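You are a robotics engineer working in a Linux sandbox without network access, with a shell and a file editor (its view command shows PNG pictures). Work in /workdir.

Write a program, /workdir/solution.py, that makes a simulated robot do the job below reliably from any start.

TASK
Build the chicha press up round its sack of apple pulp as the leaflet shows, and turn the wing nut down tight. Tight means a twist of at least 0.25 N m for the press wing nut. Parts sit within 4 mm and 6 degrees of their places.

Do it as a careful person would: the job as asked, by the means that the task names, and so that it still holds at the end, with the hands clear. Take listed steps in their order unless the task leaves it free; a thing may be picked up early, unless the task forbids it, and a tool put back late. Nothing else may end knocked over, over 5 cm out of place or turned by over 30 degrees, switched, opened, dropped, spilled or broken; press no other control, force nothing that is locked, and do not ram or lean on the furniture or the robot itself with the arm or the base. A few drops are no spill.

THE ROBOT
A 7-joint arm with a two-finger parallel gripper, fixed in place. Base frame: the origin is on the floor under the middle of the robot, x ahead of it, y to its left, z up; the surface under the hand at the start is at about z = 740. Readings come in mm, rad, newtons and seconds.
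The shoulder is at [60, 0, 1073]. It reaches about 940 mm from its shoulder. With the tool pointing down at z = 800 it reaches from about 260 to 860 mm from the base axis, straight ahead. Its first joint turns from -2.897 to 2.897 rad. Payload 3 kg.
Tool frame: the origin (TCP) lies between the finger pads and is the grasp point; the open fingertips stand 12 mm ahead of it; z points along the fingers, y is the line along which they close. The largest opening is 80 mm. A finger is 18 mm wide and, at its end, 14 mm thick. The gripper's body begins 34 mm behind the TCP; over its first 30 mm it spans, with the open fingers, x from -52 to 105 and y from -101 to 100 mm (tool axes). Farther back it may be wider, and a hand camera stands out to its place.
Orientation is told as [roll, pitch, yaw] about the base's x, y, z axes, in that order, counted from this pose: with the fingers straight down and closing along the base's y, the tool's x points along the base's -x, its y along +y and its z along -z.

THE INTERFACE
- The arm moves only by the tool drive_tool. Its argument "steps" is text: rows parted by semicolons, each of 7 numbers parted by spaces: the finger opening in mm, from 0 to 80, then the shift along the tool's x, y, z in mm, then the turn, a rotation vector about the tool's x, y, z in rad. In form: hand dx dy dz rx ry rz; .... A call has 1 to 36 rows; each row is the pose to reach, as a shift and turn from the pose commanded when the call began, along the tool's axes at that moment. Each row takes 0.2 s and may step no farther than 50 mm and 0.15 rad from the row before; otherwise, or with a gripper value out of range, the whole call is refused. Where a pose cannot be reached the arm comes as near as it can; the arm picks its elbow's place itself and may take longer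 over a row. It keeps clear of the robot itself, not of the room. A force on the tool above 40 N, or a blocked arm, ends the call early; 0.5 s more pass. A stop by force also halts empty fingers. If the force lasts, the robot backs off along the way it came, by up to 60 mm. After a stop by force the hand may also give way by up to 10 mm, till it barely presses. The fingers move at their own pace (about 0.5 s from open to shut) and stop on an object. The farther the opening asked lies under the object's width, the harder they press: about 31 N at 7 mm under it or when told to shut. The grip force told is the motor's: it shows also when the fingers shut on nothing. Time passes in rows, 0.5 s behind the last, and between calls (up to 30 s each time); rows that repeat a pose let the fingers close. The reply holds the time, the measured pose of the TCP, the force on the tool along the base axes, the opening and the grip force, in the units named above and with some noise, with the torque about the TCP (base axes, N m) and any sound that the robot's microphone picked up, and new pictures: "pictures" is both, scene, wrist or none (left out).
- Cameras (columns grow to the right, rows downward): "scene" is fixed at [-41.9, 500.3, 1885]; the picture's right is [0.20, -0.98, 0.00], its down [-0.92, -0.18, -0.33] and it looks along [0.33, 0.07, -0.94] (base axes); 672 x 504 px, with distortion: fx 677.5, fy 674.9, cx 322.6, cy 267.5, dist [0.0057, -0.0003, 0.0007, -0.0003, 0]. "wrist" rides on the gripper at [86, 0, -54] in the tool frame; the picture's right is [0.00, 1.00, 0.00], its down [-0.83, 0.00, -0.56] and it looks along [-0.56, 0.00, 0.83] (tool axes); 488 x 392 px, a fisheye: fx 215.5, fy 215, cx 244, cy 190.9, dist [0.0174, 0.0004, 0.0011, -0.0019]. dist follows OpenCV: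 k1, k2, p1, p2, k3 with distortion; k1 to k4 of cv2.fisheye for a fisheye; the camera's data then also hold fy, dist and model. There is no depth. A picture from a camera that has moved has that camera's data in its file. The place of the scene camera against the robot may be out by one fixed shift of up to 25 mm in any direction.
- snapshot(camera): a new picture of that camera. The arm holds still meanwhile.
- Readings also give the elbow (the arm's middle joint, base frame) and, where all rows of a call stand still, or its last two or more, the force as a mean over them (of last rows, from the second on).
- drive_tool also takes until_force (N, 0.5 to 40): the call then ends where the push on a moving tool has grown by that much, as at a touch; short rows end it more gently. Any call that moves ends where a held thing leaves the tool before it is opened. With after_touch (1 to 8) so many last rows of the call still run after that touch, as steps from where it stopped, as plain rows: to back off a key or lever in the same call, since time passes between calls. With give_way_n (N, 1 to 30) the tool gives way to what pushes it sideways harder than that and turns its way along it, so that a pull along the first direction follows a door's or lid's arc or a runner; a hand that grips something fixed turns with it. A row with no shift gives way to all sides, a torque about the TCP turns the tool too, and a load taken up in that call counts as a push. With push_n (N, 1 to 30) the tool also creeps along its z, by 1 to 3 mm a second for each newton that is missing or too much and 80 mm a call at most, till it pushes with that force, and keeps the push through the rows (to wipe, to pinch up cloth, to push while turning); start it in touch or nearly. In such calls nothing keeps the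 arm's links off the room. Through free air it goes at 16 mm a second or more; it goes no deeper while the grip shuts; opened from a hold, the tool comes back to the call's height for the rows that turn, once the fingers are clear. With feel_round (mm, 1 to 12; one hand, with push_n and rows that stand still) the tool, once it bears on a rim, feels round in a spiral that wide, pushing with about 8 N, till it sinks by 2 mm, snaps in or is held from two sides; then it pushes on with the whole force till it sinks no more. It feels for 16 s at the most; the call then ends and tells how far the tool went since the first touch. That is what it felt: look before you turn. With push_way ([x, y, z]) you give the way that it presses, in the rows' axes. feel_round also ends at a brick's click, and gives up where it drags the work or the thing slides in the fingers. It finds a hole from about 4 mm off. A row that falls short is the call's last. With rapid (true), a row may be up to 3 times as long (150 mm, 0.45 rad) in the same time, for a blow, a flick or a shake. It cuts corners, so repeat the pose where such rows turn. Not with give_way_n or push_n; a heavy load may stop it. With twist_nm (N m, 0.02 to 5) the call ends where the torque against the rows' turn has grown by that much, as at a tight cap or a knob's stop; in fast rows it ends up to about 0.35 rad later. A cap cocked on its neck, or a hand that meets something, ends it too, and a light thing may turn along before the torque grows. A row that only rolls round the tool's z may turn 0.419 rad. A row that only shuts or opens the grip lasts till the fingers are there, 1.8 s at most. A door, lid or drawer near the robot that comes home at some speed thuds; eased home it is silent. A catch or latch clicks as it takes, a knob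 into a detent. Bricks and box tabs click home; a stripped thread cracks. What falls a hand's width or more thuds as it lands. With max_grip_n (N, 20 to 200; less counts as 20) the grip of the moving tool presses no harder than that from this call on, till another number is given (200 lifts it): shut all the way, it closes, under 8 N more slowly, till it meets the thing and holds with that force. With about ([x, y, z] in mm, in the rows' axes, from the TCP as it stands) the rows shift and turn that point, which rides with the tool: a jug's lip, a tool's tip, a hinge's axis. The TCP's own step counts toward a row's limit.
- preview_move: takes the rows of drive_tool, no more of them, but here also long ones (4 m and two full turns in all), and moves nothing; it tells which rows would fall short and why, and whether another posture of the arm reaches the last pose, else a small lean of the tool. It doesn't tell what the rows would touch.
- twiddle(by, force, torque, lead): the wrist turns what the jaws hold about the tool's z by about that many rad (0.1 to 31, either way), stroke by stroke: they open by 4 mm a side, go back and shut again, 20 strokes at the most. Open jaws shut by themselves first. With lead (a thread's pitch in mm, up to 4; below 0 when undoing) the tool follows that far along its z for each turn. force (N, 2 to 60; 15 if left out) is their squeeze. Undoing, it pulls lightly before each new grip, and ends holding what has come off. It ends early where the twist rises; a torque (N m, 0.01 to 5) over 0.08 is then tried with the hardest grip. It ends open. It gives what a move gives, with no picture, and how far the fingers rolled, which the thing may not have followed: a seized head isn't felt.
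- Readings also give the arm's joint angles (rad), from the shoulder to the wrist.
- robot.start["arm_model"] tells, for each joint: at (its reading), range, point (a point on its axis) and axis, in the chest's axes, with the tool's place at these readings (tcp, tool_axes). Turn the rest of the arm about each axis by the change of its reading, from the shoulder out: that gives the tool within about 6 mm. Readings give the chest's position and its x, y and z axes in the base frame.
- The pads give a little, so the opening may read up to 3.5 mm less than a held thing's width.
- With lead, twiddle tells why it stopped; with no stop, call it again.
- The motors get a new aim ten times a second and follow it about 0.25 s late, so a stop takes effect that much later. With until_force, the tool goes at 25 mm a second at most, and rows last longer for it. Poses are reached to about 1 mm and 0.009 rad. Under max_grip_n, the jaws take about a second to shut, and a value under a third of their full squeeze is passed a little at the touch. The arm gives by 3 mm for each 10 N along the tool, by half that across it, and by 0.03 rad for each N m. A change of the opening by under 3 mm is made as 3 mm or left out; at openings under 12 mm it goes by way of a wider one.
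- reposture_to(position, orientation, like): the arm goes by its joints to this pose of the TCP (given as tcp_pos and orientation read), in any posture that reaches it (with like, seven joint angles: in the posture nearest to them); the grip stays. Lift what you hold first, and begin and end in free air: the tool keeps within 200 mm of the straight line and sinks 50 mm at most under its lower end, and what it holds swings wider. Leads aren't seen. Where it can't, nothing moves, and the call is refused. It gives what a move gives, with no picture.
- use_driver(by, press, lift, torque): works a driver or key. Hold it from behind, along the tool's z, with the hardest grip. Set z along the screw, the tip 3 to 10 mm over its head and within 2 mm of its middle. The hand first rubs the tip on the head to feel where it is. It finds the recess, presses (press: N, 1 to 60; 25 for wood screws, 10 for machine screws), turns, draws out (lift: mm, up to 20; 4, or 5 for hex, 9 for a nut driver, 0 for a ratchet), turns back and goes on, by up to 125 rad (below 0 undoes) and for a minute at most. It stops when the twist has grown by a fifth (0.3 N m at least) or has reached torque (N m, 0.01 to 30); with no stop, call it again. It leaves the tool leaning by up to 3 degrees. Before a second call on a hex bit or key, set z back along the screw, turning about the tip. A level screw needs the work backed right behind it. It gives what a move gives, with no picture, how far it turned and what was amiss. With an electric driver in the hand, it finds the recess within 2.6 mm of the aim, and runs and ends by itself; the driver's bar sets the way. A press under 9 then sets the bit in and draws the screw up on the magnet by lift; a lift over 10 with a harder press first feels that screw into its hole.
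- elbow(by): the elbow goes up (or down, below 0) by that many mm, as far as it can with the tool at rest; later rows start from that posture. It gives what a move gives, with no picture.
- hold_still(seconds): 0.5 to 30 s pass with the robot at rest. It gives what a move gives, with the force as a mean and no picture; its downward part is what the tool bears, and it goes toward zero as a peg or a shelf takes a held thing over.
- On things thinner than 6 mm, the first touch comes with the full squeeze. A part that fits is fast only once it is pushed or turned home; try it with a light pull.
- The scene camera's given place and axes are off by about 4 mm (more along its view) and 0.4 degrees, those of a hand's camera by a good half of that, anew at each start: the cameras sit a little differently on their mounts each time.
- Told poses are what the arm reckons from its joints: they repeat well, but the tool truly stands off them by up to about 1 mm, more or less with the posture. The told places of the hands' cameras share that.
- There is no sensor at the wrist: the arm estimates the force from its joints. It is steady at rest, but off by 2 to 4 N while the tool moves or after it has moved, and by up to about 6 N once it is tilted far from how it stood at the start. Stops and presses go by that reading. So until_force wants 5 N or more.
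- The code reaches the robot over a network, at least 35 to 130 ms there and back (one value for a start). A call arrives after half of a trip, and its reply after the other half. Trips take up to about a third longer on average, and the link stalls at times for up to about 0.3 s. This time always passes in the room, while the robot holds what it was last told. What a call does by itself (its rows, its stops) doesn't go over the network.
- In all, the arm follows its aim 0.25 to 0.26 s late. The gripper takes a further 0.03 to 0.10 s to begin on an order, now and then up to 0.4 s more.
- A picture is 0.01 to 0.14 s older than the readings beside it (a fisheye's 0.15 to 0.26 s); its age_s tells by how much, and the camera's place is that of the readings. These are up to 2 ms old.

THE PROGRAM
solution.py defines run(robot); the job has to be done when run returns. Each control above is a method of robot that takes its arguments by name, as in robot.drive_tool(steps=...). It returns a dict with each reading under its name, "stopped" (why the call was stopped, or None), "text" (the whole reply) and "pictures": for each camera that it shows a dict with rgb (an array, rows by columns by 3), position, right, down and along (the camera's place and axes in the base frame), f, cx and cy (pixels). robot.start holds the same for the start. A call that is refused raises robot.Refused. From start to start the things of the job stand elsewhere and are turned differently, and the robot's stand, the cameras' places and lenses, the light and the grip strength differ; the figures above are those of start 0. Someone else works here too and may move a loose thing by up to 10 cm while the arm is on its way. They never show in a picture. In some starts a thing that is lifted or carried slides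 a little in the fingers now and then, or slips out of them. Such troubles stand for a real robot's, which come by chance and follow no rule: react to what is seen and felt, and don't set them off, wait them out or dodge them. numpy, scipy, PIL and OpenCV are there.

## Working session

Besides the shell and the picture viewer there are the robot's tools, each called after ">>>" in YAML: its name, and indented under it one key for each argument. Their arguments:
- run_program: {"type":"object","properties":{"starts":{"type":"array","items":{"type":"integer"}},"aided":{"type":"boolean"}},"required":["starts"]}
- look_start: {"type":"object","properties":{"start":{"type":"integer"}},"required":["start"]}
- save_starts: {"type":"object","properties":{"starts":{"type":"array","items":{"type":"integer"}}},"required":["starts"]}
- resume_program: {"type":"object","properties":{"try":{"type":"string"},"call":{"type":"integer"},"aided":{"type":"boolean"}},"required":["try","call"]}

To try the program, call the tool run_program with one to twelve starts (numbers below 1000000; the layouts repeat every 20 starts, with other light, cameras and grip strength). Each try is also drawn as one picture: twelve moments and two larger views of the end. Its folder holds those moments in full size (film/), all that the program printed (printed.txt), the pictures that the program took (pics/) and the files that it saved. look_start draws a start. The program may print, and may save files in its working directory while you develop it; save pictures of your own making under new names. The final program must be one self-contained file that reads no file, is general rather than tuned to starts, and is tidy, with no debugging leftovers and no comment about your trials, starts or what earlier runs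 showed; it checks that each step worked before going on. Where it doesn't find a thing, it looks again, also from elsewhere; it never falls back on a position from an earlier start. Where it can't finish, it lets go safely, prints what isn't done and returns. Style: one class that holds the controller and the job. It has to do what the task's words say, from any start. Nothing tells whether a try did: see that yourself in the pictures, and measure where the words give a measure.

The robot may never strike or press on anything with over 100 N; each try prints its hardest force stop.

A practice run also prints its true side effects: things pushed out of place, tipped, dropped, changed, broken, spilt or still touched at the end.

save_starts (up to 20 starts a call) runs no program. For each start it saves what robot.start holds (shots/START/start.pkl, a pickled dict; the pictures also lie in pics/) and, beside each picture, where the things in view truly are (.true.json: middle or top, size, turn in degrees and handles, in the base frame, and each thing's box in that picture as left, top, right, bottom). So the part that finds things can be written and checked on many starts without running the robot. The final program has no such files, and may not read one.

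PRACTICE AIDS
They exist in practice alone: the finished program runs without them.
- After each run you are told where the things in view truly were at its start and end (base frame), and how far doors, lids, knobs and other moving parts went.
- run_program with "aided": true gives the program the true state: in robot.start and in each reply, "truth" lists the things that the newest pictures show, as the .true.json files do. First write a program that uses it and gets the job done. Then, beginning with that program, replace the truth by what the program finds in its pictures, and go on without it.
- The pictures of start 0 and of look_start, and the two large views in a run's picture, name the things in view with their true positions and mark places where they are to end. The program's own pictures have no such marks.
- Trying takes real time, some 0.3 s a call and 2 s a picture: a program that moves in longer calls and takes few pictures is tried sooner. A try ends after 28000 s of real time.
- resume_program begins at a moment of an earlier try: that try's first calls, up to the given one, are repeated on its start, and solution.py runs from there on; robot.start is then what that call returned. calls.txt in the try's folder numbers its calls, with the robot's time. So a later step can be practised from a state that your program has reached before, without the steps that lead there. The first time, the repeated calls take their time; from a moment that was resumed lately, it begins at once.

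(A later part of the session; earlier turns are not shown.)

```bash
cd /workdir && cat src/00_head.py src/10_arm.py
```

```text
"""Builds the chicha press: staves, hoop, half plates, blocks, washer and wing nut.

Parts are found by fitting their shapes to the edges in the hand camera's pictures.
Every grasp and path is checked against those shapes before the arm takes it.
Units are mm, rad and N; a pose is a pair (rotation matrix, position).
"""
import contextlib
import dataclasses
import functools
import itertools
from types import SimpleNamespace as Record

import cv2
import numpy as np
from scipy.spatial import cKDTree
from scipy.spatial.transform import Rotation

X, Y, Z = np.eye(3)
DOWN = np.diag([-1.0, 1.0, -1.0])       # the tool's axes at orientation zero
TABLE = 740.0
TIP = 12.3                              # fingertips ahead of the TCP
SIGHT = np.array([-0.85, 0.0, 0.53])    # from the hand camera to the pads, in the tool's axes
UPPER_ARM, FOREARM, WRIST_OFFSET, HAND_LENGTH = 326.6, 392.8, 88.0, 207.0
UPPER_ARM_KINK, FOREARM_KINK = 0.255, 0.212
NEUTRAL, WOOD, BROWN, RED = range(4)    # colour classes

# The ends of the edges that the hand camera sees on a finger, in the tool's axes from the pad's face.
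FINGER_EDGES = [((6.7, 9.5, 9.3), (6.8, 0, 9)), ((6.8, 10.1, 8.3), (7.4, 10, -4.8)), ((6, 9.1, -6.4), (-7, 8.2, -7.3)),
                ((-8, 6.9, -7.7), (-8.2, 0, -7.5)), ((7.2, 15, 7.9), (7.2, 15.2, -5)),
                ((7.4, 16.3, -7), (8.6, 26.1, -23.4)), ((-8.4, 8, -9.3), (-9.9, 13.7, -18.1))]

# The press, from the table up; its x axis points along the spout.
POCKET_RADIUS, POCKET_FLOOR, POCKET_MOUTH = 63.5, 50.0, 71.0
SACK_TOP, SPINDLE_TOP = 126.0, 230.0
STAVE_LENGTH = 115.0
HOOP_SEAT, NOTCH_FLOOR, WASHER_TOP, THREAD_START = 149.0, 149.0, 206.0, 219.5
TWIST = 0.8                             # N m on the nut: what is asked, and a margin for the reading's error

STOCK = dict(leaflet=1, rack=2, stave=10, block=2, plate=2, nut=1, hoop=1, washer=1)
PLAY = dict(hoop=2.8, plate=1.5, block=1.5)     # by this factor a part may be farther off sideways till it is centred
FAR = 5000
LOOKOUT = 310.0                         # a height above the table that clears all things
WORK_AREA = (250, 600)                  # how far the table reaches in front of the press, and beside it
MARGIN = 120                            # parts are best kept so far from the table's front edge
AWKWARD = 14                            # the cost from which a part is better set down and taken anew
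# How far a pose may be off: shifts along x, y, z, then turns about them.
FLAT = np.array([10, 10, 0, 0, 0, 0.2])
FREE = np.array([4, 4, 4, 0.08, 0.08, 0.08])
MOUNT = np.array([2, 2, 4, 0.004, 0.004, 0.004])
IN_HAND = np.array([1.5, 0.3, 1.5, 0.02, 0.04, 0.02])


class Trouble(Exception):
    """A step did not go as it should."""


class Failure(Exception):
    """The job can't be finished."""


@dataclasses.dataclass(eq=False)
class Place:
    """Somewhere to put a part."""
    kind: str
    poses: list                         # any of these will do
    way: list                           # the way in, as (offset outward, rise)
    leeway: float                       # the height from which the part finds its seat alone
    outward: tuple = (1.0, 0.0, 0.0)
    drops: tuple = (0,)                 # heights at which the fingers may let go
    spreads: tuple = (5,)               # how far they may open there
    limit: float = AWKWARD              # the highest cost of a plan that leads here
    tilted: bool = False
    tries: int = 0


def turn(vector):
    return Rotation.from_rotvec(vector).as_matrix()


def turn_vector(matrix):
    return Rotation.from_matrix(matrix).as_rotvec()


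def unit(v):
    return v / (np.linalg.norm(v, axis=-1, keepdims=True) + 1e-9)


def heading(v):
    return np.arctan2(v[1], v[0])


def wrap(angle, low=-np.pi):
    return (angle - low) % (2 * np.pi) + low


def compose(a, b):
    return a[0] @ b[0], a[0] @ b[1] + a[1]


def inverse(a):
    return a[0].T, -a[0].T @ a[1]


def shifted(pose, by):
    return pose[0], pose[1] + by


def angle_between(axes, other):
    return np.linalg.norm(turn_vector(axes @ other.T))


def solve(rows, offsets, weights, reach, prior, moved):
    """The step that best meets weighted equations, outliers aside, and draws back what has been moved before."""
    step = np.zeros(len(prior))
    for _ in range(4):
        weighted = rows.T * (weights / (1 + ((offsets - rows @ step) * 3 / reach) ** 2))
        step = np.linalg.solve(weighted @ rows + np.diag(prior), weighted @ offsets - prior * moved)
    return step


def camera_pose(picture):
    left, _, right = np.linalg.svd(np.array([picture['right'], picture['down'], picture['along']], float).T)
    return left @ right, np.array(picture['position'], float)


def solid(low, high, radius=np.inf, bore=0.0, axes=np.eye(3), at=(0, 0, 0)):
    """A box, cut down to a cylinder or tube about its own z axis where radii are given."""
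    return Record(low=np.array(low, float), high=np.array(high, float), radius=radius, bore=bore,
                  axes=axes, at=np.array(at, float))


def tube(radius, bottom, top, bore=0.0, **placing):
    return solid((-radius - 1, -radius - 1, bottom), (radius + 1, radius + 1, top), radius, bore, **placing)


def gap_to(s, points):
    """Distance of points from a solid, negative inside it."""
    p = (points - s.at) @ s.axes
    d = np.maximum(s.low - p, p - s.high)
    if np.isfinite(s.radius):
        r = np.hypot(p[..., 0], p[..., 1])
        ring = np.maximum(r - s.radius, s.bore - r if s.bore else -np.inf)
        d = np.stack([np.maximum(ring, d[..., :2].max(-1)), d[..., 2]], -1)
    return np.linalg.norm(np.maximum(d, 0), axis=-1) + np.minimum(d.max(-1), 0)


def ray_to(s, origin, rays):
    """How far rays go till they meet a solid; infinite where they miss it."""
    o, d = (origin - s.at) @ s.axes, rays @ s.axes + 1e-9
    a, b = (s.low - o) / d, (s.high - o) / d
    enter, leave = np.minimum(a, b).max(-1), np.maximum(a, b).min(-1)
    if np.isfinite(s.radius):
        flat = (d[..., :2] ** 2).sum(-1)
        nearest = -(d[..., :2] @ o[:2]) / flat
        miss = o[:2] @ o[:2] - nearest ** 2 * flat
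        half = np.sqrt(np.maximum(s.radius ** 2 - miss, 0) / flat)
        enter, leave = np.maximum(enter, nearest - half), np.minimum(leave, nearest + half)
        half = np.sqrt(np.maximum(s.bore ** 2 - miss, 0) / flat)
        enter = np.where(abs(enter - nearest) < half, nearest + half, enter)
    return np.where((enter < leave) & (enter > 0), enter, np.inf)


def between(a, b, step):
    """The middles of equal pieces of a line, each about a step long."""
    a, b = np.asarray(a, float), np.asarray(b, float)
    n = max(1, int(round(np.linalg.norm(b - a) / step)))
    return a + np.multiply.outer((np.arange(n) + 0.5) / n, b - a)


def line(a, b, face, other, step, smooth=0.0):
    """Edge samples, each as point, tangent, the normals of both faces, and a flag for rounds."""
    tangent = unit(np.subtract(b, a, dtype=float))
    return [np.r_[p, tangent, face, other, smooth] for p in between(a, b, step)]


def turned_rows(rows, axes):
    """Samples whose leading columns are vectors, with those vectors turned."""
    width = rows.shape[1] // 3 * 3
    return np.hstack([(rows[:, :width].reshape(-1, 3) @ axes.T).reshape(-1, width), rows[:, width:]])


def outline(s, step):
    """Edge samples and surface samples (point, normal) of one solid, in its part's frame."""
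    edges, skin, ends = [], [], ((s.low, -1), (s.high, 1))
    for i, j, k in ((0, 1, 2), (1, 2, 0), (2, 0, 1)):
        u, v, w = np.eye(3)[[i, j, k]]
        for (first, a), (second, b) in itertools.product(ends, ends):
            corner = first[j] * v + second[k] * w
            edges += line(corner + s.low[i] * u, corner + s.high[i] * u, a * v, b * w, step)
        for (end, a), p, q in itertools.product(ends, between(s.low[j] * v, s.high[j] * v, 7),
                                                between(s.low[k] * w, s.high[k] * w, 7)):
            skin.append(np.r_[end[i] * u + p + q, a * u])
    for radius, side in ((s.radius, 1), (s.bore, -1)):
        if not 0 < radius < np.inf:
            continue
        count = max(12, int(2 * np.pi * radius / step))
        left, right = turn(np.pi / count * Z), turn(-np.pi / count * Z)
        for out in turn(np.outer(np.arange(count) * 2 * np.pi / count, Z)) @ X:
            for end, a in ends:
                edges.append(np.r_[radius * out + end[2] * Z, np.cross(Z, out), side * out, a * Z, 0])
            foot, top = radius * out + s.low[2] * Z, radius * out + s.high[2] * Z
            skin += [np.r_[p, side * out] for p in between(foot, top, 7)]
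            if side > 0 and s.high[2] - s.low[2] > radius:
                edges += line(foot, top, left @ out, right @ out, step, 1.0)
    edges, skin = turned_rows(np.array(edges), s.axes), turned_rows(np.array(skin), s.axes)
    edges[:, :3] += s.at
    skin[:, :3] += s.at
    return edges[abs(gap_to(s, edges[:, :3])) < 0.05], skin[abs(gap_to(s, skin[:, :3])) < 0.05]


def shape(solids, colour, step, period=np.pi, rests=(np.eye(3),), lines=(), unseen=(), mirror=None):
    """A kind of thing: its solids, its visible edges and surface, and the ways it lies on a table.

    Turned over about the height of its mirror, a thing looks much the same.
    """
    def outside(points):
        return np.min([gap_to(s, points) for s in solids], 0) > 0.1
    edges, skin = (np.vstack(rows) for rows in zip(*(outline(s, step) for s in solids)))
    points, first, second = edges[:, :3], edges[:, 6:9], edges[:, 9:12]
    edges = edges[outside(points + 0.5 * first - 0.2 * second) & outside(points + 0.5 * second - 0.2 * first)
                  | (edges[:, 12] > 0) & outside(points + 0.3 * (first + second))]
    skin = skin[outside(skin[:, :3] + 0.5 * skin[:, 3:])]
    cloud = np.vstack([edges[edges[:, 12] == 0, :3], skin[:, :3]] + [outline(s, 8)[1][:, :3] for s in unseen])
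    edges = np.vstack([edges, *lines])
    shuffle = np.random.default_rng(0).permutation
    extent = np.ptp(cloud, axis=0)
    return Record(solids=list(solids), bulk=[*solids, *unseen], edges=shuffle(edges), skin=shuffle(skin), cloud=cloud,
                  middle=cloud.min(0) + extent / 2, span=extent.max() / 2, long_axis=extent.argmax(), mirror=mirror,
                  colour=colour, period=period or 1e-3, rests=rests, size=np.linalg.norm(cloud, axis=1).max(),
                  detail=(edges[:, 12] == 0).sum())


def press_shape():
    rim = POCKET_MOUTH
    pocket = (line((76.4, -22, rim), (76.4, 22, rim), X, Z, 9) + line((71.2, -16, rim), (71.2, 16, rim), -X, Z, 8)
              + line((76.4, -22, POCKET_FLOOR), (76.4, 22, POCKET_FLOOR), X, X, 11)
              + line((60, 17.8, rim), (70, 17.8, rim), -Y, Z, 5) + line((60, -17.8, rim), (70, -17.8, rim), Y, Z, 5))
    lines = [turned_rows(np.array(pocket), turn(k * np.pi / 5 * Z)) for k in range(10)]
    feet = [solid((90, -15, 0), (124, 15, 6), axes=turn(a * Z)) for a in np.radians([60, 180, 300])]
    solids = [tube(105.5, 44.5, 66, bore=101.4), tube(101.5, 44.5, POCKET_FLOOR), tube(51.2, 70, SACK_TOP + 0.7),
              tube(7.6, SACK_TOP, SPINDLE_TOP), solid((104, -12, 44), (135, 12, 52)), *feet]
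    unseen = [tube(54.5, 70, SACK_TOP - 6), tube(78, POCKET_FLOOR, rim - 1, bore=73), tube(98, 0, 44)]
    return shape(solids, RED, 9, 2 * np.pi, lines=lines, unseen=unseen)


def shapes():
    """All kinds of things. An origin lies in the part's foot, or in its middle where it has no top side."""
    on_x, on_y = turn(np.pi / 2 * X), turn(np.pi / 2 * Y)
    wings = dict(axes=on_y, at=(0, 0, 17))
    sheet = solid((-1, -210, 0), (0, 210, 297), axes=turn(-np.pi / 6 * Y), at=(0, 0, 6))
    plate = [solid((-56, 0.5, 0), (-8.8, 56, 12), 55.5), solid((8.8, 0.5, 0), (56, 56, 12), 55.5),
             solid((-8.8, 9, 0), (8.8, 56, 12), 55.5), solid((-40, 22, 12), (40, 36.4, 23)),
             *(solid((low, 22, 23), (high, 36.4, 31)) for low, high in ((-9, 9), (-40, -33), (33, 40)))]
    rack = [solid((-130, -29, 0), (130, 29, 8))] + [
        solid((max(x - 20.5, -130), -29, 8), (min(x + 20.5, 130), 29, 24)) for x in range(-135, 136, 54)]
    return dict(
        press=press_shape(),
        leaflet=shape([sheet], None, 14, 2 * np.pi, unseen=[solid((-150, -210, 0), (-5, 210, 4))]),
        rack=shape(rack, WOOD, 14),
        stave=shape([solid((-16, -5.5, -57.5), (16, 5.5, 57.5))], WOOD, 6, rests=(np.eye(3), on_x, on_y)),
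        block=shape([solid((-11, -42, -22.5), (11, 42, 22.5))], BROWN, 6, rests=(np.eye(3), on_y, on_x)),
        plate=shape(plate, WOOD, 5, 2 * np.pi, mirror=6),
        hoop=shape([tube(77.5, 16, 19, bore=59.5), tube(77.5, 0, 16, bore=73)], NEUTRAL, 7, None, mirror=9.5),
        washer=shape([tube(28, -6, 6, bore=9.5)], NEUTRAL, 4, None),
        nut=shape([tube(18, 0, 28, bore=8.3), tube(6.5, -48, -17, **wings), tube(6.5, 17, 48, **wings),
                   tube(8.5, -61, -48, **wings), tube(8.5, 48, 61, **wings)], RED, 4, mirror=15))


def pinches(centre, closing, up, width, half, leans, anchors, backs, flips=(1,), cost=0.0):
    """Grasps across two parallel faces, as tool poses in the part's frame, with the cost of a small hold."""
    across, found = np.cross(closing, up), []
    pad = np.array(list(itertools.product(np.linspace(-8, 8, 17), (0,), np.linspace(-5, 11, 17))))
    for lean, (sideways, high), back, flip in itertools.product(np.radians(leans), anchors, backs, flips):
        along = -np.cos(lean) * up - np.sin(lean) * across
        axes = np.array([np.cross(flip * closing, along), flip * closing, along]).T
        point = sideways * across + high * up - back * along
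        touched = pad @ axes.T + point
        area = ((abs(touched @ across) <= half[0]) & (abs(touched @ up) <= half[1])).sum()
        if area >= 48:
            found.append(Record(pose=(axes, point + centre), width=width, cost=cost + max(0, (150 - area) / 45) ** 2))
    return found


def both_ways(*degrees):
    return (0, *degrees, *(-d for d in degrees))


def grasps():
    """For each kind of part, its grasps and the turns that leave it looking the same.

    Awkward grasps serve only to free a part or to turn it over. A stave should not be held end on to the camera.
    """
    box = np.array([np.eye(3), *turn(np.pi * np.eye(3))])
    round_ = turn(np.outer(np.arange(24) * np.pi / 12, Z))
    wide, slight, steep = both_ways(15, 30, 45, 60, 75, 90), both_ways(10, 20, 30, 45), both_ways(20, 35, 48, 60)
    centred, awkward = [(0, 0)], functools.partial(pinches, flips=(1, -1), cost=AWKWARD)
    along_stave = [(0, 51.5), (0, 38), (0, 20)]
    stave = (pinches(0, X, Z, 32, (5.5, 57.5), (*wide, 8, -8, 22, -22), along_stave, (0, 7, 9.5, 12, 14.5, 16))
             + pinches(0, Y, Z, 11, (16, 57.5), wide, along_stave, (0, 8, 16), cost=2))
    block = (pinches(0, X, Z, 22, (42, 22.5), wide, [(y, 14) for y in both_ways(15, 30, 36)], (0, 5, 11))
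             + pinches(0, Z, X, 45, (42, 11), wide, [(y, 0) for y in both_ways(20, 34)], (5, 12)))
    plate = (pinches(29 * Y + 27 * Z, X, Z, 18, (7, 4), (*slight, 4, -4), centred, (8.8, 10, 11.2, 12.2), (1, -1))
< truncated lines 303-341 >
...0), (70, 5, -72)), solid((68, -12, -92), (112, 12, -49)),
                     tube(47, -265, -100), solid((0, -90, -160), (60, 0, -103))]


class PressBuilder:
    """The arm's controller, its eyes, and the job."""

    def __init__(self, robot):
        self.robot = robot
        self.shapes, self.grasps = shapes(), grasps()
        self.things, self.seen_on_table, self.places = [], [], []
        self.mishaps = []               # tool poses at which something went wrong
        self.nooks = []                 # spots from which a part had to be pushed
        self.jams = []                  # spots and directions in which a part would not be pushed
        self.phantoms = []              # parts that were not there when the hand came for them
        self.held = self.press = None
        self.mount, self.white = np.zeros(6), np.zeros(2)
        self.random = np.random.default_rng(0)
        self.note(robot.start)
        self.asked = min(self.opening, 80.0)
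        self.lens = compose(inverse(self.tool), camera_pose(robot.start['pictures']['wrist']))
        self.shoulder = np.add(robot.start['chest position'], robot.start['arm_model']['point'][0])
        self.roll_range = robot.start['arm_model']['range'][6]

    # ------------------------------------------------------------------ moving

    def note(self, reply):
        """Takes in a reply's readings and tells whether the call was stopped."""
        axes = Rotation.from_euler('xyz', reply['orientation']).as_matrix() @ DOWN
        self.set_tool((axes, np.array(reply['tcp_pos'], float)))
        self.opening, self.joints, self.reply = reply['grip_width'], np.array(reply['joint angles']), reply
        return bool(reply['stopped'])

    def set_tool(self, pose):
        self.tool = pose
        if self.held:
            self.held.part.pose = compose(pose, self.held.pose)

    def send(self, rows, **limits):
        steps = ';'.join(' '.join(f'{v:.4f}' for v in (self.asked, *row)) for row in rows)
        return self.note(self.robot.drive_tool(steps=steps, **limits))

    def drive(self, poses, pace=45.0, **limits):
        """Takes the tool through poses at a pace in mm per row; tells whether it was stopped."""
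        path, last = [], self.tool
        for pose in poses:
            shift, spin = pose[1] - last[1], turn_vector(pose[0] @ last[0].T)
            count = max(1, int(np.ceil(max(np.linalg.norm(shift) / pace, np.linalg.norm(spin) / 0.125))))
            path += [(turn(spin * k / count) @ last[0], last[1] + shift * k / count) for k in range(1, count + 1)]
            last = pose
        while path:
            local = [compose(inverse(self.tool), pose) for pose in path[:36]]
            rows = list(itertools.takewhile(lambda row: np.linalg.norm(row[3:]) < 1.8,
                                            (np.r_[shift, turn_vector(axes)] for axes, shift in local)))
            if np.linalg.norm(rows[0][:3]) > 50 or np.linalg.norm(rows[0][3:]) > 0.15:
                raise Trouble('the arm does not follow its path')
            if self.send(rows, **limits):
                return True
            path = path[len(rows):]
        return False

    def settle(self, pose, tolerance=0.6):
        """Corrects the tool's pose till the foot of the held part, or the TCP, is where it should be."""
        point = np.zeros(3)
        if self.held:
            cloud = self.held.part.shape.cloud @ self.held.pose[0].T + self.held.pose[1]
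            heights = cloud @ pose[0][2]
            point = cloud[heights < heights.min() + 3].mean(0)
        for _ in range(2):
            error = (self.tool[0] - pose[0]) @ point + self.tool[1] - pose[1]
            if np.linalg.norm(error * (1, 1, 0.5)) < tolerance:
                break
            self.drive([pose, pose], 10)

    def set_opening(self, width):
        self.asked = float(np.clip(width, 0, 80))
        self.send([np.zeros(6)] * 2)

    def look(self):
        """A new view from the hand camera."""
        picture = self.robot.snapshot(camera='wrist')['pictures']['wrist']
        self.set_tool(compose(camera_pose(picture), inverse(self.lens)))
        return self.make_view(picture, self.tool)

    def posture(self, axes, points):
        """How the arm stands, with its elbow well up, for one tool pose or many, and how much that strains it."""
        def dot(a, b):
            return (a * b).sum(-1)

        def mix(a, b, angle):
            return np.cos(angle)[..., None] * a + np.sin(angle)[..., None] * b

        along = axes[..., None, :, 2]
        foot = points[..., None, :] - HAND_LENGTH * along - self.shoulder
        level = unit(np.cross(Z, foot))
        ahead = unit(np.cross(along, level))
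        link = mix(ahead, np.cross(along, ahead), np.linspace(-1.5, 1.5, 21))
        side, wrist = np.cross(link, along), foot - WRIST_OFFSET * link
        reach, straight, level = np.linalg.norm(wrist, axis=-1), unit(wrist), unit(np.cross(Z, wrist))
        up = np.cross(straight, level)
        dip = np.arccos(np.clip((reach ** 2 + FOREARM ** 2 - UPPER_ARM ** 2) / (2 * reach * FOREARM), -1, 1))
        sine = dot(straight, side) / np.tan(dip + FOREARM_KINK) / np.hypot(dot(up, side), dot(level, side))
        swivel = np.arcsin(np.clip(sine, -1, 1)) - np.arctan2(dot(up, side), dot(level, side))
        up = mix(up, level, swivel)
        fore, hinge = mix(straight, -up, dip + FOREARM_KINK), np.cross(up, straight)
        bend = np.arctan2(dot(fore, link), dot(fore, along))
        twist = np.arctan2(dot(np.cross(hinge, side), fore), dot(hinge, side))
        middle = np.mean(self.roll_range)
        roll = wrap(np.arctan2(dot(axes[..., None, :, 0], side), -dot(axes[..., None, :, 0], link)), middle - np.pi)
        excess = np.maximum([(reach - 685) / 10, (240 - reach) / 10, (-0.3 - bend) / 0.1, (abs(twist) - 1.0) / 0.3,
                             (abs(swivel) - 0.15) / 0.3, (abs(sine) > 1) * 9.0], 0)
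        strain = np.where(excess.max(0) > 2.2, np.inf, (excess ** 2).sum(0))
        elbow = wrist - FOREARM * mix(straight, -up, dip)
        lift = np.arctan2(dot(elbow, np.cross(level, Z)), elbow[..., 2]) - UPPER_ARM_KINK
        swing, fold = np.arctan2(wrist[..., 1], wrist[..., 0]), np.arccos(fore[..., 2]) - lift
        strain += np.maximum((abs(roll - middle) - np.ptp(self.roll_range) / 2 + 0.3) / 0.25, 0) ** 2
        table = np.stack([strain, reach, swing, lift, 0 * lift, fold, twist, bend, roll], -1)
        table = np.concatenate([table, wrist + self.shoulder, side, fore], -1)
        best = ((excess[2:] ** 2).sum(0) + swivel ** 2 + 0.05 * twist ** 2).argmin(-1)
        table = np.take_along_axis(table, best[..., None, None], -2)[..., 0, :]
        wrist, side, fore = np.split(table[..., 9:], 3, -1)
        offsets = (0, 0), (75, 0), (65, 90), (0, 130), (0, 230)
        balls = np.stack([wrist + aside * side - back * fore for aside, back in offsets], -2)
        return Record(strain=table[..., 0], reach=table[..., 1], joints=table[..., 2:9], balls=balls)

    def to_polar(self, pose, roll=None):
        """A tool pose as azimuth, radius and height round the shoulder, lean (two numbers) and spin."""
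        offset = pose[1] - self.shoulder
        axes = turn(-heading(offset) * Z) @ pose[0]
        lean = unit(np.cross(-Z, axes[:, 2])) * np.arccos(np.clip(-axes[2, 2], -1, 1))
        roll = self.posture(*pose).joints[6] if roll is None else roll
        spin = wrap(heading(-turn(-lean) @ axes[:, 0]), -roll - np.pi)
        return np.array([heading(offset), np.hypot(*offset[:2]), pose[1][2], lean[0], lean[1], spin])

    def from_polar(self, polar):
        azimuth, radius, height, forward, sideways, spin = polar
        facing = turn(azimuth * Z)
        return (facing @ turn([forward, sideways, 0]) @ turn(spin * Z) @ DOWN,
                self.shoulder * [1, 1, 0] + facing @ (radius, 0, height))

    def cloud(self, without=()):
        """Points on all the things that stand about."""
        skipped = [*without, self.held and self.held.part]
        return np.vstack([np.full((1, 3), 1e4)] + [t.shape.cloud @ t.pose[0].T + t.pose[1] for t in self.things
                                                   if not any(t is other for other in skipped)])

    @staticmethod
    def arm_gap(balls, cloud, radius=68):
        """The gap that wrist and forearm, taken as balls, keep from a cloud and from the table."""
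        tall = cloud[cloud[:, 2] > balls[:, 2].min() - radius - 22]
        return np.linalg.norm(tall[:, None] - balls, axis=2).min(initial=balls[:, 2].min() - TABLE) - radius

    def sway_gap(self, pose, cloud):
        """The gap that wrist and forearm keep even where the arm has swung its elbow aside."""
        ring = turn(np.outer(np.arange(12) * np.pi / 6, Z)) @ (115, 0, -HAND_LENGTH) @ pose[0].T + pose[1]
        return min(self.arm_gap(ring, cloud), self.arm_gap(self.posture(*pose).balls, cloud, 110))

    def room(self, pose, opening, cloud):
        """The gaps that the fingers, and the rest of the hand and arm, keep from a cloud and from the table."""
        local, arm = (cloud - pose[1]) @ pose[0], self.arm_gap(self.posture(*pose).balls, cloud)
        solids, gaps = hand_solids(round(opening)), []
        for group in (solids[:6], solids[6:]):
            low, high = np.min([s.low for s in group], 0), np.max([s.high for s in group], 0)
            near = local[((local > low - 25) & (local < high + 25)).all(1)]
            lowest = min(np.minimum(pose[0][2] * s.low, pose[0][2] * s.high).sum() for s in group)
            gaps.append(min([gap_to(s, near).min(initial=25) for s in group] + [pose[1][2] + lowest - TABLE + 2.5]))
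        return gaps[0], min(gaps[1], arm)

    def free_gap(self, pose, cloud):
        """The gap that the hand and what it holds keep from everything else."""
        gap = min(self.room(pose, self.opening, cloud))
        if self.held:
            form, (axes, origin) = self.held.part.shape, compose(pose, self.held.pose)
            height = (form.cloud @ axes[2]).min() + origin[2] - TABLE
            gap = min(gap, height, self.clearance(form, (axes, origin), cloud))
        return gap

    @staticmethod
    def clearance(form, pose, cloud):
        """The gap between a cloud and a shape in some pose, negative where they overlap."""
        near = (cloud[np.linalg.norm(cloud - pose[1], axis=1) < form.size + 25] - pose[1]) @ pose[0]
        return min(gap_to(s, near).min(initial=25) for s in form.bulk)

    def within_reach(self, polar, least=222, most=708):
        """A polar pose as a plain one, moved in or out till the wrist is so far from the shoulder."""
        for _ in range(3):
            reach = self.posture(*self.from_polar(polar)).reach
            if least <= reach <= most:
                break
            polar = polar + np.eye(6)[1] * (np.clip(reach, least, most) - reach)
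        return self.from_polar(polar)

    @staticmethod
    def sweep(first, last):
        """Polar poses in even steps from one to another."""
        change = last - first
        length = np.linalg.norm(change[:3] * [max(first[1], last[1]), 1, 1])
        count = np.ceil(max(length / 40, (abs(change[0] + change[5]) + np.linalg.norm(change[3:5])) / 0.115, 1))
        return np.linspace(first, last, int(count) + 1)

    def skirt(self, path):
        """Bends a polar path round the press, as far as its ends keep off it."""
        centre = self.to_polar(self.press.pose, 0)[:2]
        scale = np.array([centre[1], 1])
        for _ in range(4):
            offsets = (path[:, :2] - centre) * scale
            distances = np.linalg.norm(offsets, axis=1, keepdims=True)
            path[:, :2] = centre + unit(offsets) * np.maximum(distances, min(125, distances[[0, -1]].min())) / scale
            path = np.vstack([self.sweep(a, b)[:-1] for a, b in zip(path, path[1:])] + [path[-1]])
        return path

    def route(self, goal):
        """Paths up and across, then down to a pose, with room to spare. A held part is turned first and kept low."""
        def gap(pose):
            return min(self.free_gap(pose, cloud), self.sway_gap(pose, cloud))
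        first, last = self.to_polar(self.tool, self.joints[6]), self.to_polar(goal)
        cloud, ends = self.cloud(), np.array([first, last])
        ends[:, 2] = ends[:, 2].min() if self.held else ends[:, 2].max()
        across = self.sweep(*ends)
        if self.held:
            early = 1 - len(self.sweep(*(ends * [1, 1, 1, 1, 1, 0]))) / len(across)
            turned = np.r_[ends[0, :5], ends[0, 5] + max(early, 0) * (ends[1, 5] - ends[0, 5])]
            across = np.vstack([self.sweep(ends[0], turned)[:-1], self.skirt(self.sweep(turned, ends[1]))])
        spare = 20 if len(across) > 3 else min(20, gap(self.tool) - 1, gap(goal) - 1)
        for polar in across[1:-1]:
            while polar[2] < TABLE + 450 and gap(self.within_reach(polar)) <= spare:
                polar[2] += 25
        across[[0, -1], 2] = first[2], last[2]
        steps = np.arange(len(across))
        slope = 45 * bool(self.held) * np.maximum(abs(steps - steps[:, None]) - 1, 0)
        across[:, 2] = (across[:, 2] - slope).max(1)
        over, down = [*self.sweep(first, across[0])[1:], *across[1:]], self.sweep(across[-1], last)[1:-1]
        return [self.within_reach(polar) for polar in over], [self.within_reach(polar) for polar in down] + [goal, goal]

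    def reposture(self, pose, joints):
        """Goes by the joints to a pose, in the posture nearest to this one."""
        angles = Rotation.from_matrix(pose[0] @ DOWN).as_euler('xyz')
        self.note(self.robot.reposture_to(position=pose[1].tolist(), orientation=angles.tolist(), like=joints.tolist()))

    def straighten(self):
        """Brings the elbow back up where it has drifted aside, in steps so small that the tool stays where it is."""
        pose, joints = self.tool, self.posture(*self.tool).joints
        joints[6] = wrap(joints[6], self.joints[6] - np.pi)
        if abs(joints[6] - self.joints[6]) > 0.12:
            with contextlib.suppress(self.robot.Refused):
                for like in np.linspace(self.joints, joints, 2 + int(abs(joints - self.joints).max() / 0.45))[1:]:
                    self.reposture(pose, like)

    def travel(self, goal, opening=None):
        """Goes through free air to a pose. Where the forearm will come near something, the elbow is put right first."""
        self.asked = self.asked if opening is None else opening
        over, down = self.route(goal)
        if self.sway_gap(shifted(goal, -80 * Z), self.cloud()) > 20:
            stopped = self.drive(over + down)
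        elif not (stopped := self.drive(over)):
            self.straighten()
            stopped = self.drive(down)
        if stopped or np.linalg.norm(self.tool[1] - goal[1]) > 8 or angle_between(self.tool[0], goal[0]) > 0.08:
            raise Trouble(f'the arm did not get to its goal ({self.reply["stopped"]})')
```

```bash
cd /workdir && sed -n 300,346p src/00_head.py; cat src/40_plan.py
```

```text
    block = (pinches(0, X, Z, 22, (42, 22.5), wide, [(y, 14) for y in both_ways(15, 30, 36)], (0, 5, 11))
             + pinches(0, Z, X, 45, (42, 11), wide, [(y, 0) for y in both_ways(20, 34)], (5, 12)))
    plate = (pinches(29 * Y + 27 * Z, X, Z, 18, (7, 4), (*slight, 4, -4), centred, (8.8, 10, 11.2, 12.2), (1, -1))
             + pinches(29.2 * Y + 18 * Z, Y, Z, 14, (40, 5), slight, [(x, 0) for x in both_ways(25)], (8, 11), (1, -1))
             + awkward(46 * Y + 6 * Z, Z, Y, 12, (20, 9), steep, centred, (5, 11)))
    for side in (1, -1):
        plate += awkward((32 * side, 11, 6), Z, -Y, 12, (22, 10.5), wide, [(-9 * side, 0), (14 * side, 0)], (4, 12))
        for up in (Z, -Z):
            plate += awkward((18 * side, 27.7, 6), Y, up, 54, (9, 6), steep, centred, (2, 9))
    hoop = (pinches(68.5 * X + 9.5 * Z, X, Z, 18, (9, 9.5), both_ways(15, 30, 40, 45, 50, 55), centred, (4, 6, 8, 10),
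                    flips=(1, -1))
            + awkward(75 * X + 8 * Z, X, -Z, 5, (9, 8), steep, centred, (6, 10))
            + awkward(70 * X + 9.5 * Z, Z, X, 19, (12, 7.5), steep, centred, (0, 7)))
    washer = (pinches(0, X, Z, 56, (9, 6), both_ways(10, 20), centred, (8.2, 9.5, 11))
              + pinches(0, X, Z, 56, (9, 6), both_ways(30, 45, 55)[1:], [(0, 2), (0, 3.5), (0, 5)], (9,), cost=2)
              + pinches(0, X, Z, 56, (9, 6), (70, 90), centred, (4, 10), cost=AWKWARD)
              + pinches(19 * X, Z, X, 12, (12, 9), (0,), centred, (0, 8), cost=AWKWARD))
    nut = pinches(14 * Z, Y, Z, 36, (9, 14), (0,), centred, (2, 7))
    for skew, up in itertools.product(turn(np.outer(np.radians(both_ways(20, 35)), Z)), (Z, -Z)):
        nut += pinches(14 * Z, skew @ Y, up, 36, (9, 14), slight, centred, (6, 14), cost=AWKWARD)
    for roll in turn(np.outer(np.arange(12) * np.pi / 6, X)):
        nut += awkward(36 * X + 17 * Z, roll @ Y, roll @ Z, 13, (11, 6), steep, centred, (5,))
    for grasp in stave:
        grasp.cost += 5 * (abs(grasp.pose[0][2] @ SIGHT) > (0.98 if grasp.width > 20 else 0.95))
    return dict(stave=(stave, box), block=(block, box), plate=(plate, box[:1]), hoop=(hoop, round_),
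                washer=(washer, np.concatenate([round_, round_ @ box[1]])), nut=(nut, box[::3]))


def corners(solids):
    return np.array([corner for s in solids for corner in itertools.product(*zip(s.low, s.high))])


@functools.lru_cache
def hand_solids(opening):
    """The gripper with its camera and flange, in the tool's frame; the fingers come first."""
    solids = []
    for top, end, width, thickness in ((-4, TIP, 9, 14.5), (-18, -4, 10, 21), (-34, -18, 10.5, 27)):
        solids += [solid((-width, opening / 2, top), (width, opening / 2 + thickness, end)),
                   solid((-width, -opening / 2 - thickness, top), (width, -opening / 2, end))]
    return solids + [solid((-18, -101, -72), (18, 101, -34)), solid((-24, -104, -105), (24, 104, -72)),
                     solid((-52, -16, -100), (-18, 16, -45)), solid((18, -5, -125), (45, 5, -85)),
                     solid((45, -5, -110), (70, 5, -72)), solid((68, -12, -92), (112, 12, -49)),
                     tube(47, -265, -100), solid((0, -90, -160), (60, 0, -103))]


class PressBuilder:
    """The arm's controller, its eyes, and the job."""
    # ------------------------------------------------------------------ planning

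    def lay_out(self):
        """Where the parts go, in the leaflet's order."""
        def place(kind, angle, at, outward, way, leeway, drops=(0,)):
            facing = self.press.pose[0] @ turn(angle * Z)
            return Place(kind, [(facing, self.press.pose[1] + facing @ at)], way, leeway, facing @ outward, drops)
        pockets, halves = np.array([-2, -3, -4, 5, 4, -1, 0, 1, 2, 3]) * np.pi / 5, (-np.pi / 2, np.pi / 2)
        wings = heading(self.press.pose[1] - self.shoulder) - heading(self.press.pose[0][:, 0]) + 1.2
        return [
            *(place('stave', a + np.pi / 2, (0, -POCKET_RADIUS, POCKET_FLOOR + STAVE_LENGTH / 2), -Y,
                    [(50, 42), (3, 40), (0, 28)], 18, (0, *np.arange(7, 16, 1.2))) for a in pockets),
            place('hoop', 0, (0, 0, HOOP_SEAT), X, [(0, 25)], 11, (1, 3, 6, 8)),
            *(place('plate', a, (0, 0, SACK_TOP), Y, [(8, 60), (1, 52)], 6) for a in halves),
            *(place('block', a, (21, 0, NOTCH_FLOOR + 22.5), X, [(6, 20), (0, 15)], 3.5) for a in halves),
            place('washer', 0, (0, 0, WASHER_TOP - 6), X, [(0, SPINDLE_TOP - WASHER_TOP + 19)], 20),
            place('nut', wings, (0, 0, THREAD_START), X, [(0, 19)], 4)]

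    def reach_table(self, kind, options, poses, levelling=0.0):
        """The tool poses of these grasps on a part in these poses, with a first cost for each.

        With levelling, the hand is held more level by that angle, and the part turns as the fingers shut.
        """
        symmetry = self.grasps[kind][1]
        part_axes = np.concatenate([axes @ symmetry for axes, _ in poses])
        part_origins = np.repeat([origin for _, origin in poses], len(symmetry), 0)
        axes = part_axes @ np.array([g.pose[0] for g in options])[:, None]
        points = np.einsum('sij,gj->gsi', part_axes, [g.pose[1] for g in options]) + part_origins
        if levelling:
            slopes = np.clip(np.arcsin(0.999 * axes[..., 2, 1:2]), -levelling, levelling)
            axes = turn((slopes * unit(np.cross(Z, axes[..., 1]))).reshape(-1, 3)).reshape(axes.shape) @ axes
        tilt = np.arccos(np.clip(-axes[..., 2, 2], -1, 1))
        usable = (tilt < 1.15) & (abs(axes[..., 2, 1]) < 0.8)
        lowest = points[..., 2] + TIP * axes[..., 2, 2] - 9 * abs(axes[..., 2, 0]) - TABLE
        body = (axes[usable][:, 2] @ corners(hand_solids(0)[6:]).T).min(1) + points[usable][:, 2] + 2 - TABLE
        lowest[usable] = np.minimum(lowest[usable], body)
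        usable &= lowest > -15
        costs = np.full(tilt.shape, np.inf)
        costs[usable] = 4 * tilt[usable] ** 2 + np.max([self.posture(axes[usable], points[usable] + rise * Z).strain
                                                        for rise in (0, 80)], 0)
        return Record(axes=axes, points=points, costs=costs, lowest=lowest, options=options,
                      part_axes=part_axes, part_origins=part_origins)

    @staticmethod
    def above(pose, rise):
        """A tool pose raised, at first along the steepest way that open fingers come off a part."""
        closing = pose[0][:, 1]
        return shifted(pose, min(rise, 28) * unit(Z - closing[2] * closing) + max(rise - 28, 0) * Z)

    def tightness(self, pose, opening, cloud, ease=0.0):
        """The cost of the gaps that the hand keeps at a pose and on its way up from there."""
        cloud = cloud[((cloud - pose[1]) ** 2 @ (1, 1, 1) < 420 ** 2) & (cloud[:, 2] > pose[1][2] - 100)]
        least = np.inf
        for rises in ((0,), (12, 28, 50, 80)):
            swept = np.vstack([cloud + pose[1] - self.above(pose, rise)[1] for rise in rises])
            least = np.minimum(least, self.room(pose, opening, swept))
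            if least[0] < 0.75 - ease or least[1] < 2 - ease:
                return np.inf
        fingers, hand = least
        return 0.4 * max(0, 4 - fingers) + 3 * max(0, 0.75 - fingers) + 0.3 * (max(0, 9 - hand) + max(0, 5.5 - hand))

    def blindness(self, tool, part, pose):
        """The share of a part, in this pose, that other things hide from the hand camera."""
        points = part.shape.skin[:16, :3] @ pose[0].T + pose[1]
        camera = Record(position=compose(tool, self.lens)[1])
        return self.hidden(camera, points, [t for t in self.things if t is not part]).mean()

    def wariness(self, tool):
        """The cost of a tool pose near those at which something went wrong."""
        return 4 * sum(np.linalg.norm(at - tool[1]) < 40 and (axes * tool[0]).sum() > 2.97 for axes, at in self.mishaps)

    def best_stance(self, part, table, index, cloud, spreads, drops, limit, ease=0.0):
        """The cheapest way to have the hand at one grasp of a part: tool pose, part pose, opening and drop."""
        best, width = Record(cost=np.inf), table.options[index].width
        for k in np.argsort(table.costs[index]):
            tool, pose = (table.axes[index, k], table.points[index, k]), (table.part_axes[k], table.part_origins[k])
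            if table.costs[index, k] >= min(best.cost, limit):
                break
            if table.lowest[index, k] + max(drops) < 1.5 - ease:
                continue
            least = table.costs[index, k] + self.wariness(tool)
            least += 8 * self.blindness(shifted(tool, 25 * Z), part, shifted(pose, 25 * Z)) ** 2
            for rank, opening in enumerate(np.minimum(np.add(width, spreads), 80)):
                for drop in drops[::-1]:
                    cost = least + 0.8 * rank + 0.02 * drop ** 2
                    if cost < min(best.cost, limit):
                        cost += self.tightness(shifted(tool, drop * Z), opening, cloud, ease)
                    if cost < min(best.cost, limit):
                        best = Record(cost=cost, tool=tool, part=pose, opening=opening, drop=drop)
                    if cost == np.inf:
                        break
        return best

    def plans(self, part, places, levelling=0.0):
        """The cheapest way to take a part to each of these places in turn, where there is one."""
        grips, spreads = self.grasps[part.kind][0], (26, 18) if levelling else (13, 7)
        pick, others = self.reach_table(part.kind, grips, [part.pose], levelling), self.cloud([part])
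        everything = np.vstack([others, self.points_on(part) - Z])
        costs, starts = np.array([g.cost for g in grips]) + pick.costs.min(1), {}
        for place in places:
            indices, best, limit = np.flatnonzero(costs < place.limit), None, place.limit
            if not len(indices):
                continue
            put = self.reach_table(part.kind, [grips[k] for k in indices], place.poses)
            for bound, row, k in sorted(zip(costs[indices] + put.costs.min(1), itertools.count(), indices)):
                if bound >= limit:
                    break
                if k not in starts:
                    starts[k] = self.best_stance(part, pick, k, everything, spreads, (0,), 2 * AWKWARD)
                    costs[k] = grips[k].cost + starts[k].cost
                end = self.best_stance(part, put, row, others, place.spreads, place.drops, limit - costs[k])
                if costs[k] + end.cost < limit:
                    limit = costs[k] + end.cost
                    best = Record(part=part, place=place, grasp=grips[k], start=starts[k], end=end, cost=limit)
            if best:
                yield best

    def stance_with_held(self, place):
        """How to have the held part at a place, as it now sits in the fingers; None where that can't be done."""
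        part, grasp = self.held.part, Record(pose=inverse(self.held.pose), width=self.held.width)
        table = self.reach_table(part.kind, [grasp], place.poses)
        end = self.best_stance(part, table, 0, self.cloud(), place.spreads, place.drops, 2 * AWKWARD, 1.5)
        return end if np.isfinite(end.cost) else None

    def points_on(self, thing):
        return thing.shape.cloud @ thing.pose[0].T + thing.pose[1]

    def from_press(self, points):
        return np.linalg.norm((points - self.press.pose[1])[..., :2], axis=-1)

    def lying_on(self, part):
        """The loose parts that lie on this one or over it."""
        found = []
        for other in self.loose_parts():
            if self.middle(other)[2] > self.middle(part)[2] and np.linalg.norm(other.pose[1] - part.pose[1]) < 200:
                below = self.points_on(other)[:, None] - np.outer(np.arange(8, 60, 6), Z)
                if min(gap_to(s, (below - part.pose[1]) @ part.pose[0]).min() for s in part.shape.solids) < -1.4:
                    found.append(other)
        return found

    def comfort(self, points, cloud):
        """How good points on the table are for taking a part: in easy reach, off tall things, nooks and the edge."""
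        tall = cKDTree(cloud[cloud[:, 2] > TABLE + 60, :2]).query(points[..., :2])[0]
        radius = np.linalg.norm(points[..., :2] - self.shoulder[:2], axis=-1)
        nooks = sum(np.maximum(60 - np.linalg.norm((points - nook)[..., :2], axis=-1), 0) for nook in self.nooks)
        return 0.5 * (np.minimum(tall, 190) - nooks - self.brink(points)) - 0.4 * np.maximum(abs(radius - 525) - 60, 0)

    def open_spots(self, part):
        """A few points on the table, among those seen to bear things, where a part can be taken with ease."""
        hull = cv2.convexHull(np.array(self.seen_on_table, np.float32))
        cells = self.grid(self.press.pose[1], 600, 20)
        cells = cells[[cv2.pointPolygonTest(hull, (x, y), True) > 10 for x, y, _ in cells]]
        cloud = self.cloud([part])
        room = cKDTree(cloud[:, :2]).query(cells[:, :2])[0] - part.shape.span
        merit = (2 * np.minimum(room, 40) + self.comfort(cells, cloud)
                 - 0.03 * np.linalg.norm(cells[:, :2] - part.pose[1][:2], axis=1))
        spots = []
        while len(spots) < 3 and np.isfinite(merit).any():
            spots.append(cells[merit.argmax()])
            merit[(np.linalg.norm(cells - spots[-1], axis=1) < 110) | (room < 10)] = -np.inf
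        return spots

    @staticmethod
    def on_table(part, spot, turns):
        """Poses of a part, turned in these ways, that touch the table with its middle over a spot."""
        return [(axes, np.r_[(spot - axes @ part.shape.middle)[:2], TABLE - (part.shape.cloud @ axes[2]).min()])
                for axes in turns]

    def stands(self, part):
        """Whether a part is the right way up."""
        return (part.pose[0] @ self.grasps[part.kind][1])[:, 2, 2].max() > 0.95

    def parkings(self, part, place, rests=None):
        """Ways to set a part down in the open, those first from which it is easiest to bring to its place."""
        now = abs(part.pose[0][2]).argmax()
        rests = sorted(rests or part.shape.rests, key=lambda rest: (rest[2, 2] < 0.5, abs(rest[2]).argmax() == now))
        for rest, spot in itertools.product(rests, self.open_spots(part)):
            spin = heading(spot - self.shoulder)
            if rest[2, 2] > 0.5:
                spin += heading(place.poses[0][0][:, 0]) - heading(place.poses[0][1] - self.shoulder)
            else:
                spin -= heading(rest[:, part.shape.long_axis])
            for spins in ([spin], spin + np.arange(1, 12) * np.pi / 6):
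                poses = self.on_table(part, spot, turn(np.outer(spins, Z)) @ rest)
                yield Place(part.kind, poses, [(0, 15)], 4, limit=2 * AWKWARD)

    def tippings(self, part, tilts=(20, 40, 55, 70, 90, 120, 150, 180)):
        """Ways to set a part down tilted, so that it tips over by itself; the most upright ones come first."""
        spins, spots = turn(np.outer(np.arange(8) * np.pi / 4, Z)), self.open_spots(part)[:2]
        ways = [X] if part.kind in ('hoop', 'washer') else [X, Y, -X, -Y]
        for tilt, spot in itertools.product(np.radians(tilts), spots):
            poses = self.on_table(part, spot, np.concatenate([spins @ turn(tilt * way) for way in ways]))
            yield Place(part.kind, poses, [(0, 25)], 20, spreads=(45, 25, 10), limit=2.5 * AWKWARD, tilted=True)

    def helps(self, part, pose, place):
        """Whether a part in this pose would be out of the way, fit to go to its place, or at least to be stood up."""
        if part.kind != place.kind:
            return True
        before, part.pose = part.pose, pose
        stands = () if self.stands(part) else self.parkings(part, place, part.shape.rests[:1])
        found = any(self.plans(part, itertools.chain([place], stands)))
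        part.pose = before
        return found

    def moves(self, parts, place):
        """Plans that bring one of these parts to a place, then those that bring one to where it is easier to take."""
        for part in parts:
            if part.kind == place.kind:
                yield from self.plans(part, [place])
        for levelling, part in itertools.product((0, 0.35), parts):
            for plan in self.plans(part, self.parkings(part, place), levelling):
                if self.helps(part, plan.end.part, place):
                    yield plan
        for tilts in ((20, 40, 55, 70), (90, 120, 150, 180)):
            for part, levelling in itertools.product(parts, (0, 0.35)):
                yield from self.plans(part, self.tippings(part, tilts), levelling)

    def pushes(self, part):
        """Shifts by which a part can slide, a short one and the best one each way; the most freeing come first."""
        others, centre, found = self.cloud([part]), self.middle(part), []
        least = min(6, self.clearance(part.shape, part.pose, others) - 1.5)
        lengthwise = part.pose[0][:, part.shape.long_axis]
        for direction in turn(np.outer(heading(lengthwise) + np.arange(24) * np.pi / 12, Z)) @ X:
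            if sum(np.linalg.norm(at - centre) < 40 and way @ direction > 0.8 for at, way in self.jams) > 1:
                continue
            shifts = np.array(list(itertools.takewhile(
                lambda shift: self.clearance(part.shape, shifted(part.pose, shift), others) > least
                and self.from_edge(centre + shift) > min(60, self.from_edge(centre)),
                np.outer(np.arange(10, 111, 10), direction))))[2:]
            if len(shifts):
                gains = 2 * self.comfort(centre + shifts, others) + 0.25 * shifts @ direction
                gains += 15 * abs(direction @ lengthwise) ** 8
                found += [(gains[k], shifts[k]) for k in {0, gains.argmax()}]
        return [shift for _, shift in sorted(found, key=lambda pair: -pair[0])]

    def shove_with(self, part, shift, cloud, angles, high, limit):
        """The push by shut fingers that are leant (two angles) and spun in this way, if it costs less than a limit."""
        body, centre, direction = self.points_on(part), self.middle(part), unit(shift)
        axes = turn(angles * (1, 1, 0)) @ turn((heading(direction) + angles[2]) * Z) @ DOWN
        bottom, backs = body[:, 2].min(), np.outer(np.arange(0, 130, 5), direction)
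        tip = centre[2] if high else bottom + np.clip(0.3 * (centre[2] - bottom), 3, 10)
        point = np.r_[centre[:2], tip + 9 * abs(axes[2, 0]) + 14.5 * abs(axes[2, 1])] - TIP * axes[:, 2]
        local = (body[::3] + backs[:, None] - point) @ axes
        gaps = np.min([gap_to(s, local).min(1) for s in hand_solids(0)[:7]], 0)
        start = axes, point - backs[np.flatnonzero(np.r_[True, gaps[1:-1] < 7])[-1] + 1]
        end = shifted(start, shift + 8 * direction)
        way = [start, end, *(self.above(start, rise) for rise in (20, 50, 80)),
               *((axes, point) for point in between(start[1], end[1], 25))]
        arm = self.posture(*map(np.array, zip(*way)))
        cost = (angles[:2] @ angles[:2] + abs(np.sin(2 * angles[2])) + 3 * high + self.wariness(start)
                + min(arm.strain.max(), 10 + max(arm.reach.max() - 700, 0) / 2))
        least = np.inf
        for pose in way:
            least = np.minimum(least, self.room(pose, 0, cloud))
            total = cost + np.maximum((3.5, 5) - least, 0) @ (3, 2)
            if total >= limit:
                return None
        return Record(cost=total, part=part, start=start, end=end, shift=shift, angles=angles, high=high)

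    def shove_for(self, part, shift):
        """Where the shut fingers start and end to push a part so far; None where there is no room for them."""
        cloud, found = self.cloud([part]), []
        cloud = cloud[np.linalg.norm((cloud - self.middle(part))[:, :2], axis=1) < 450]
        leans = [0 * X] + [tilt * turn(k * np.pi / 4 * Z) @ X for tilt in (0.25, 0.55) for k in range(8)]
        for quarter in range(4):
            best = Record(cost=40)
            for high, lean in itertools.product((0, 1), leans):
                best = self.shove_with(part, shift, cloud, lean + quarter * np.pi / 2 * Z, high, best.cost) or best
            for spread in np.geomspace(0.2, 0.03, 40 * (2 < best.cost < 40)):
                angles = best.angles + spread * self.random.normal(size=3)
                best = self.shove_with(part, shift, cloud, angles, best.high, best.cost) or best
            found.append(best)
        return min((shove for shove in found if shove.cost < 9), key=lambda shove: shove.cost, default=None)

    def plan_shove(self, part, place):
        """The push that frees a part, or else the one that gives it most room; or None."""
        first = None
        for shove in itertools.islice(filter(None, (self.shove_for(part, shift) for shift in self.pushes(part))), 6):
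            if self.helps(part, shifted(part.pose, shove.shift), place):
                return shove
            first = first or shove
        return first
```

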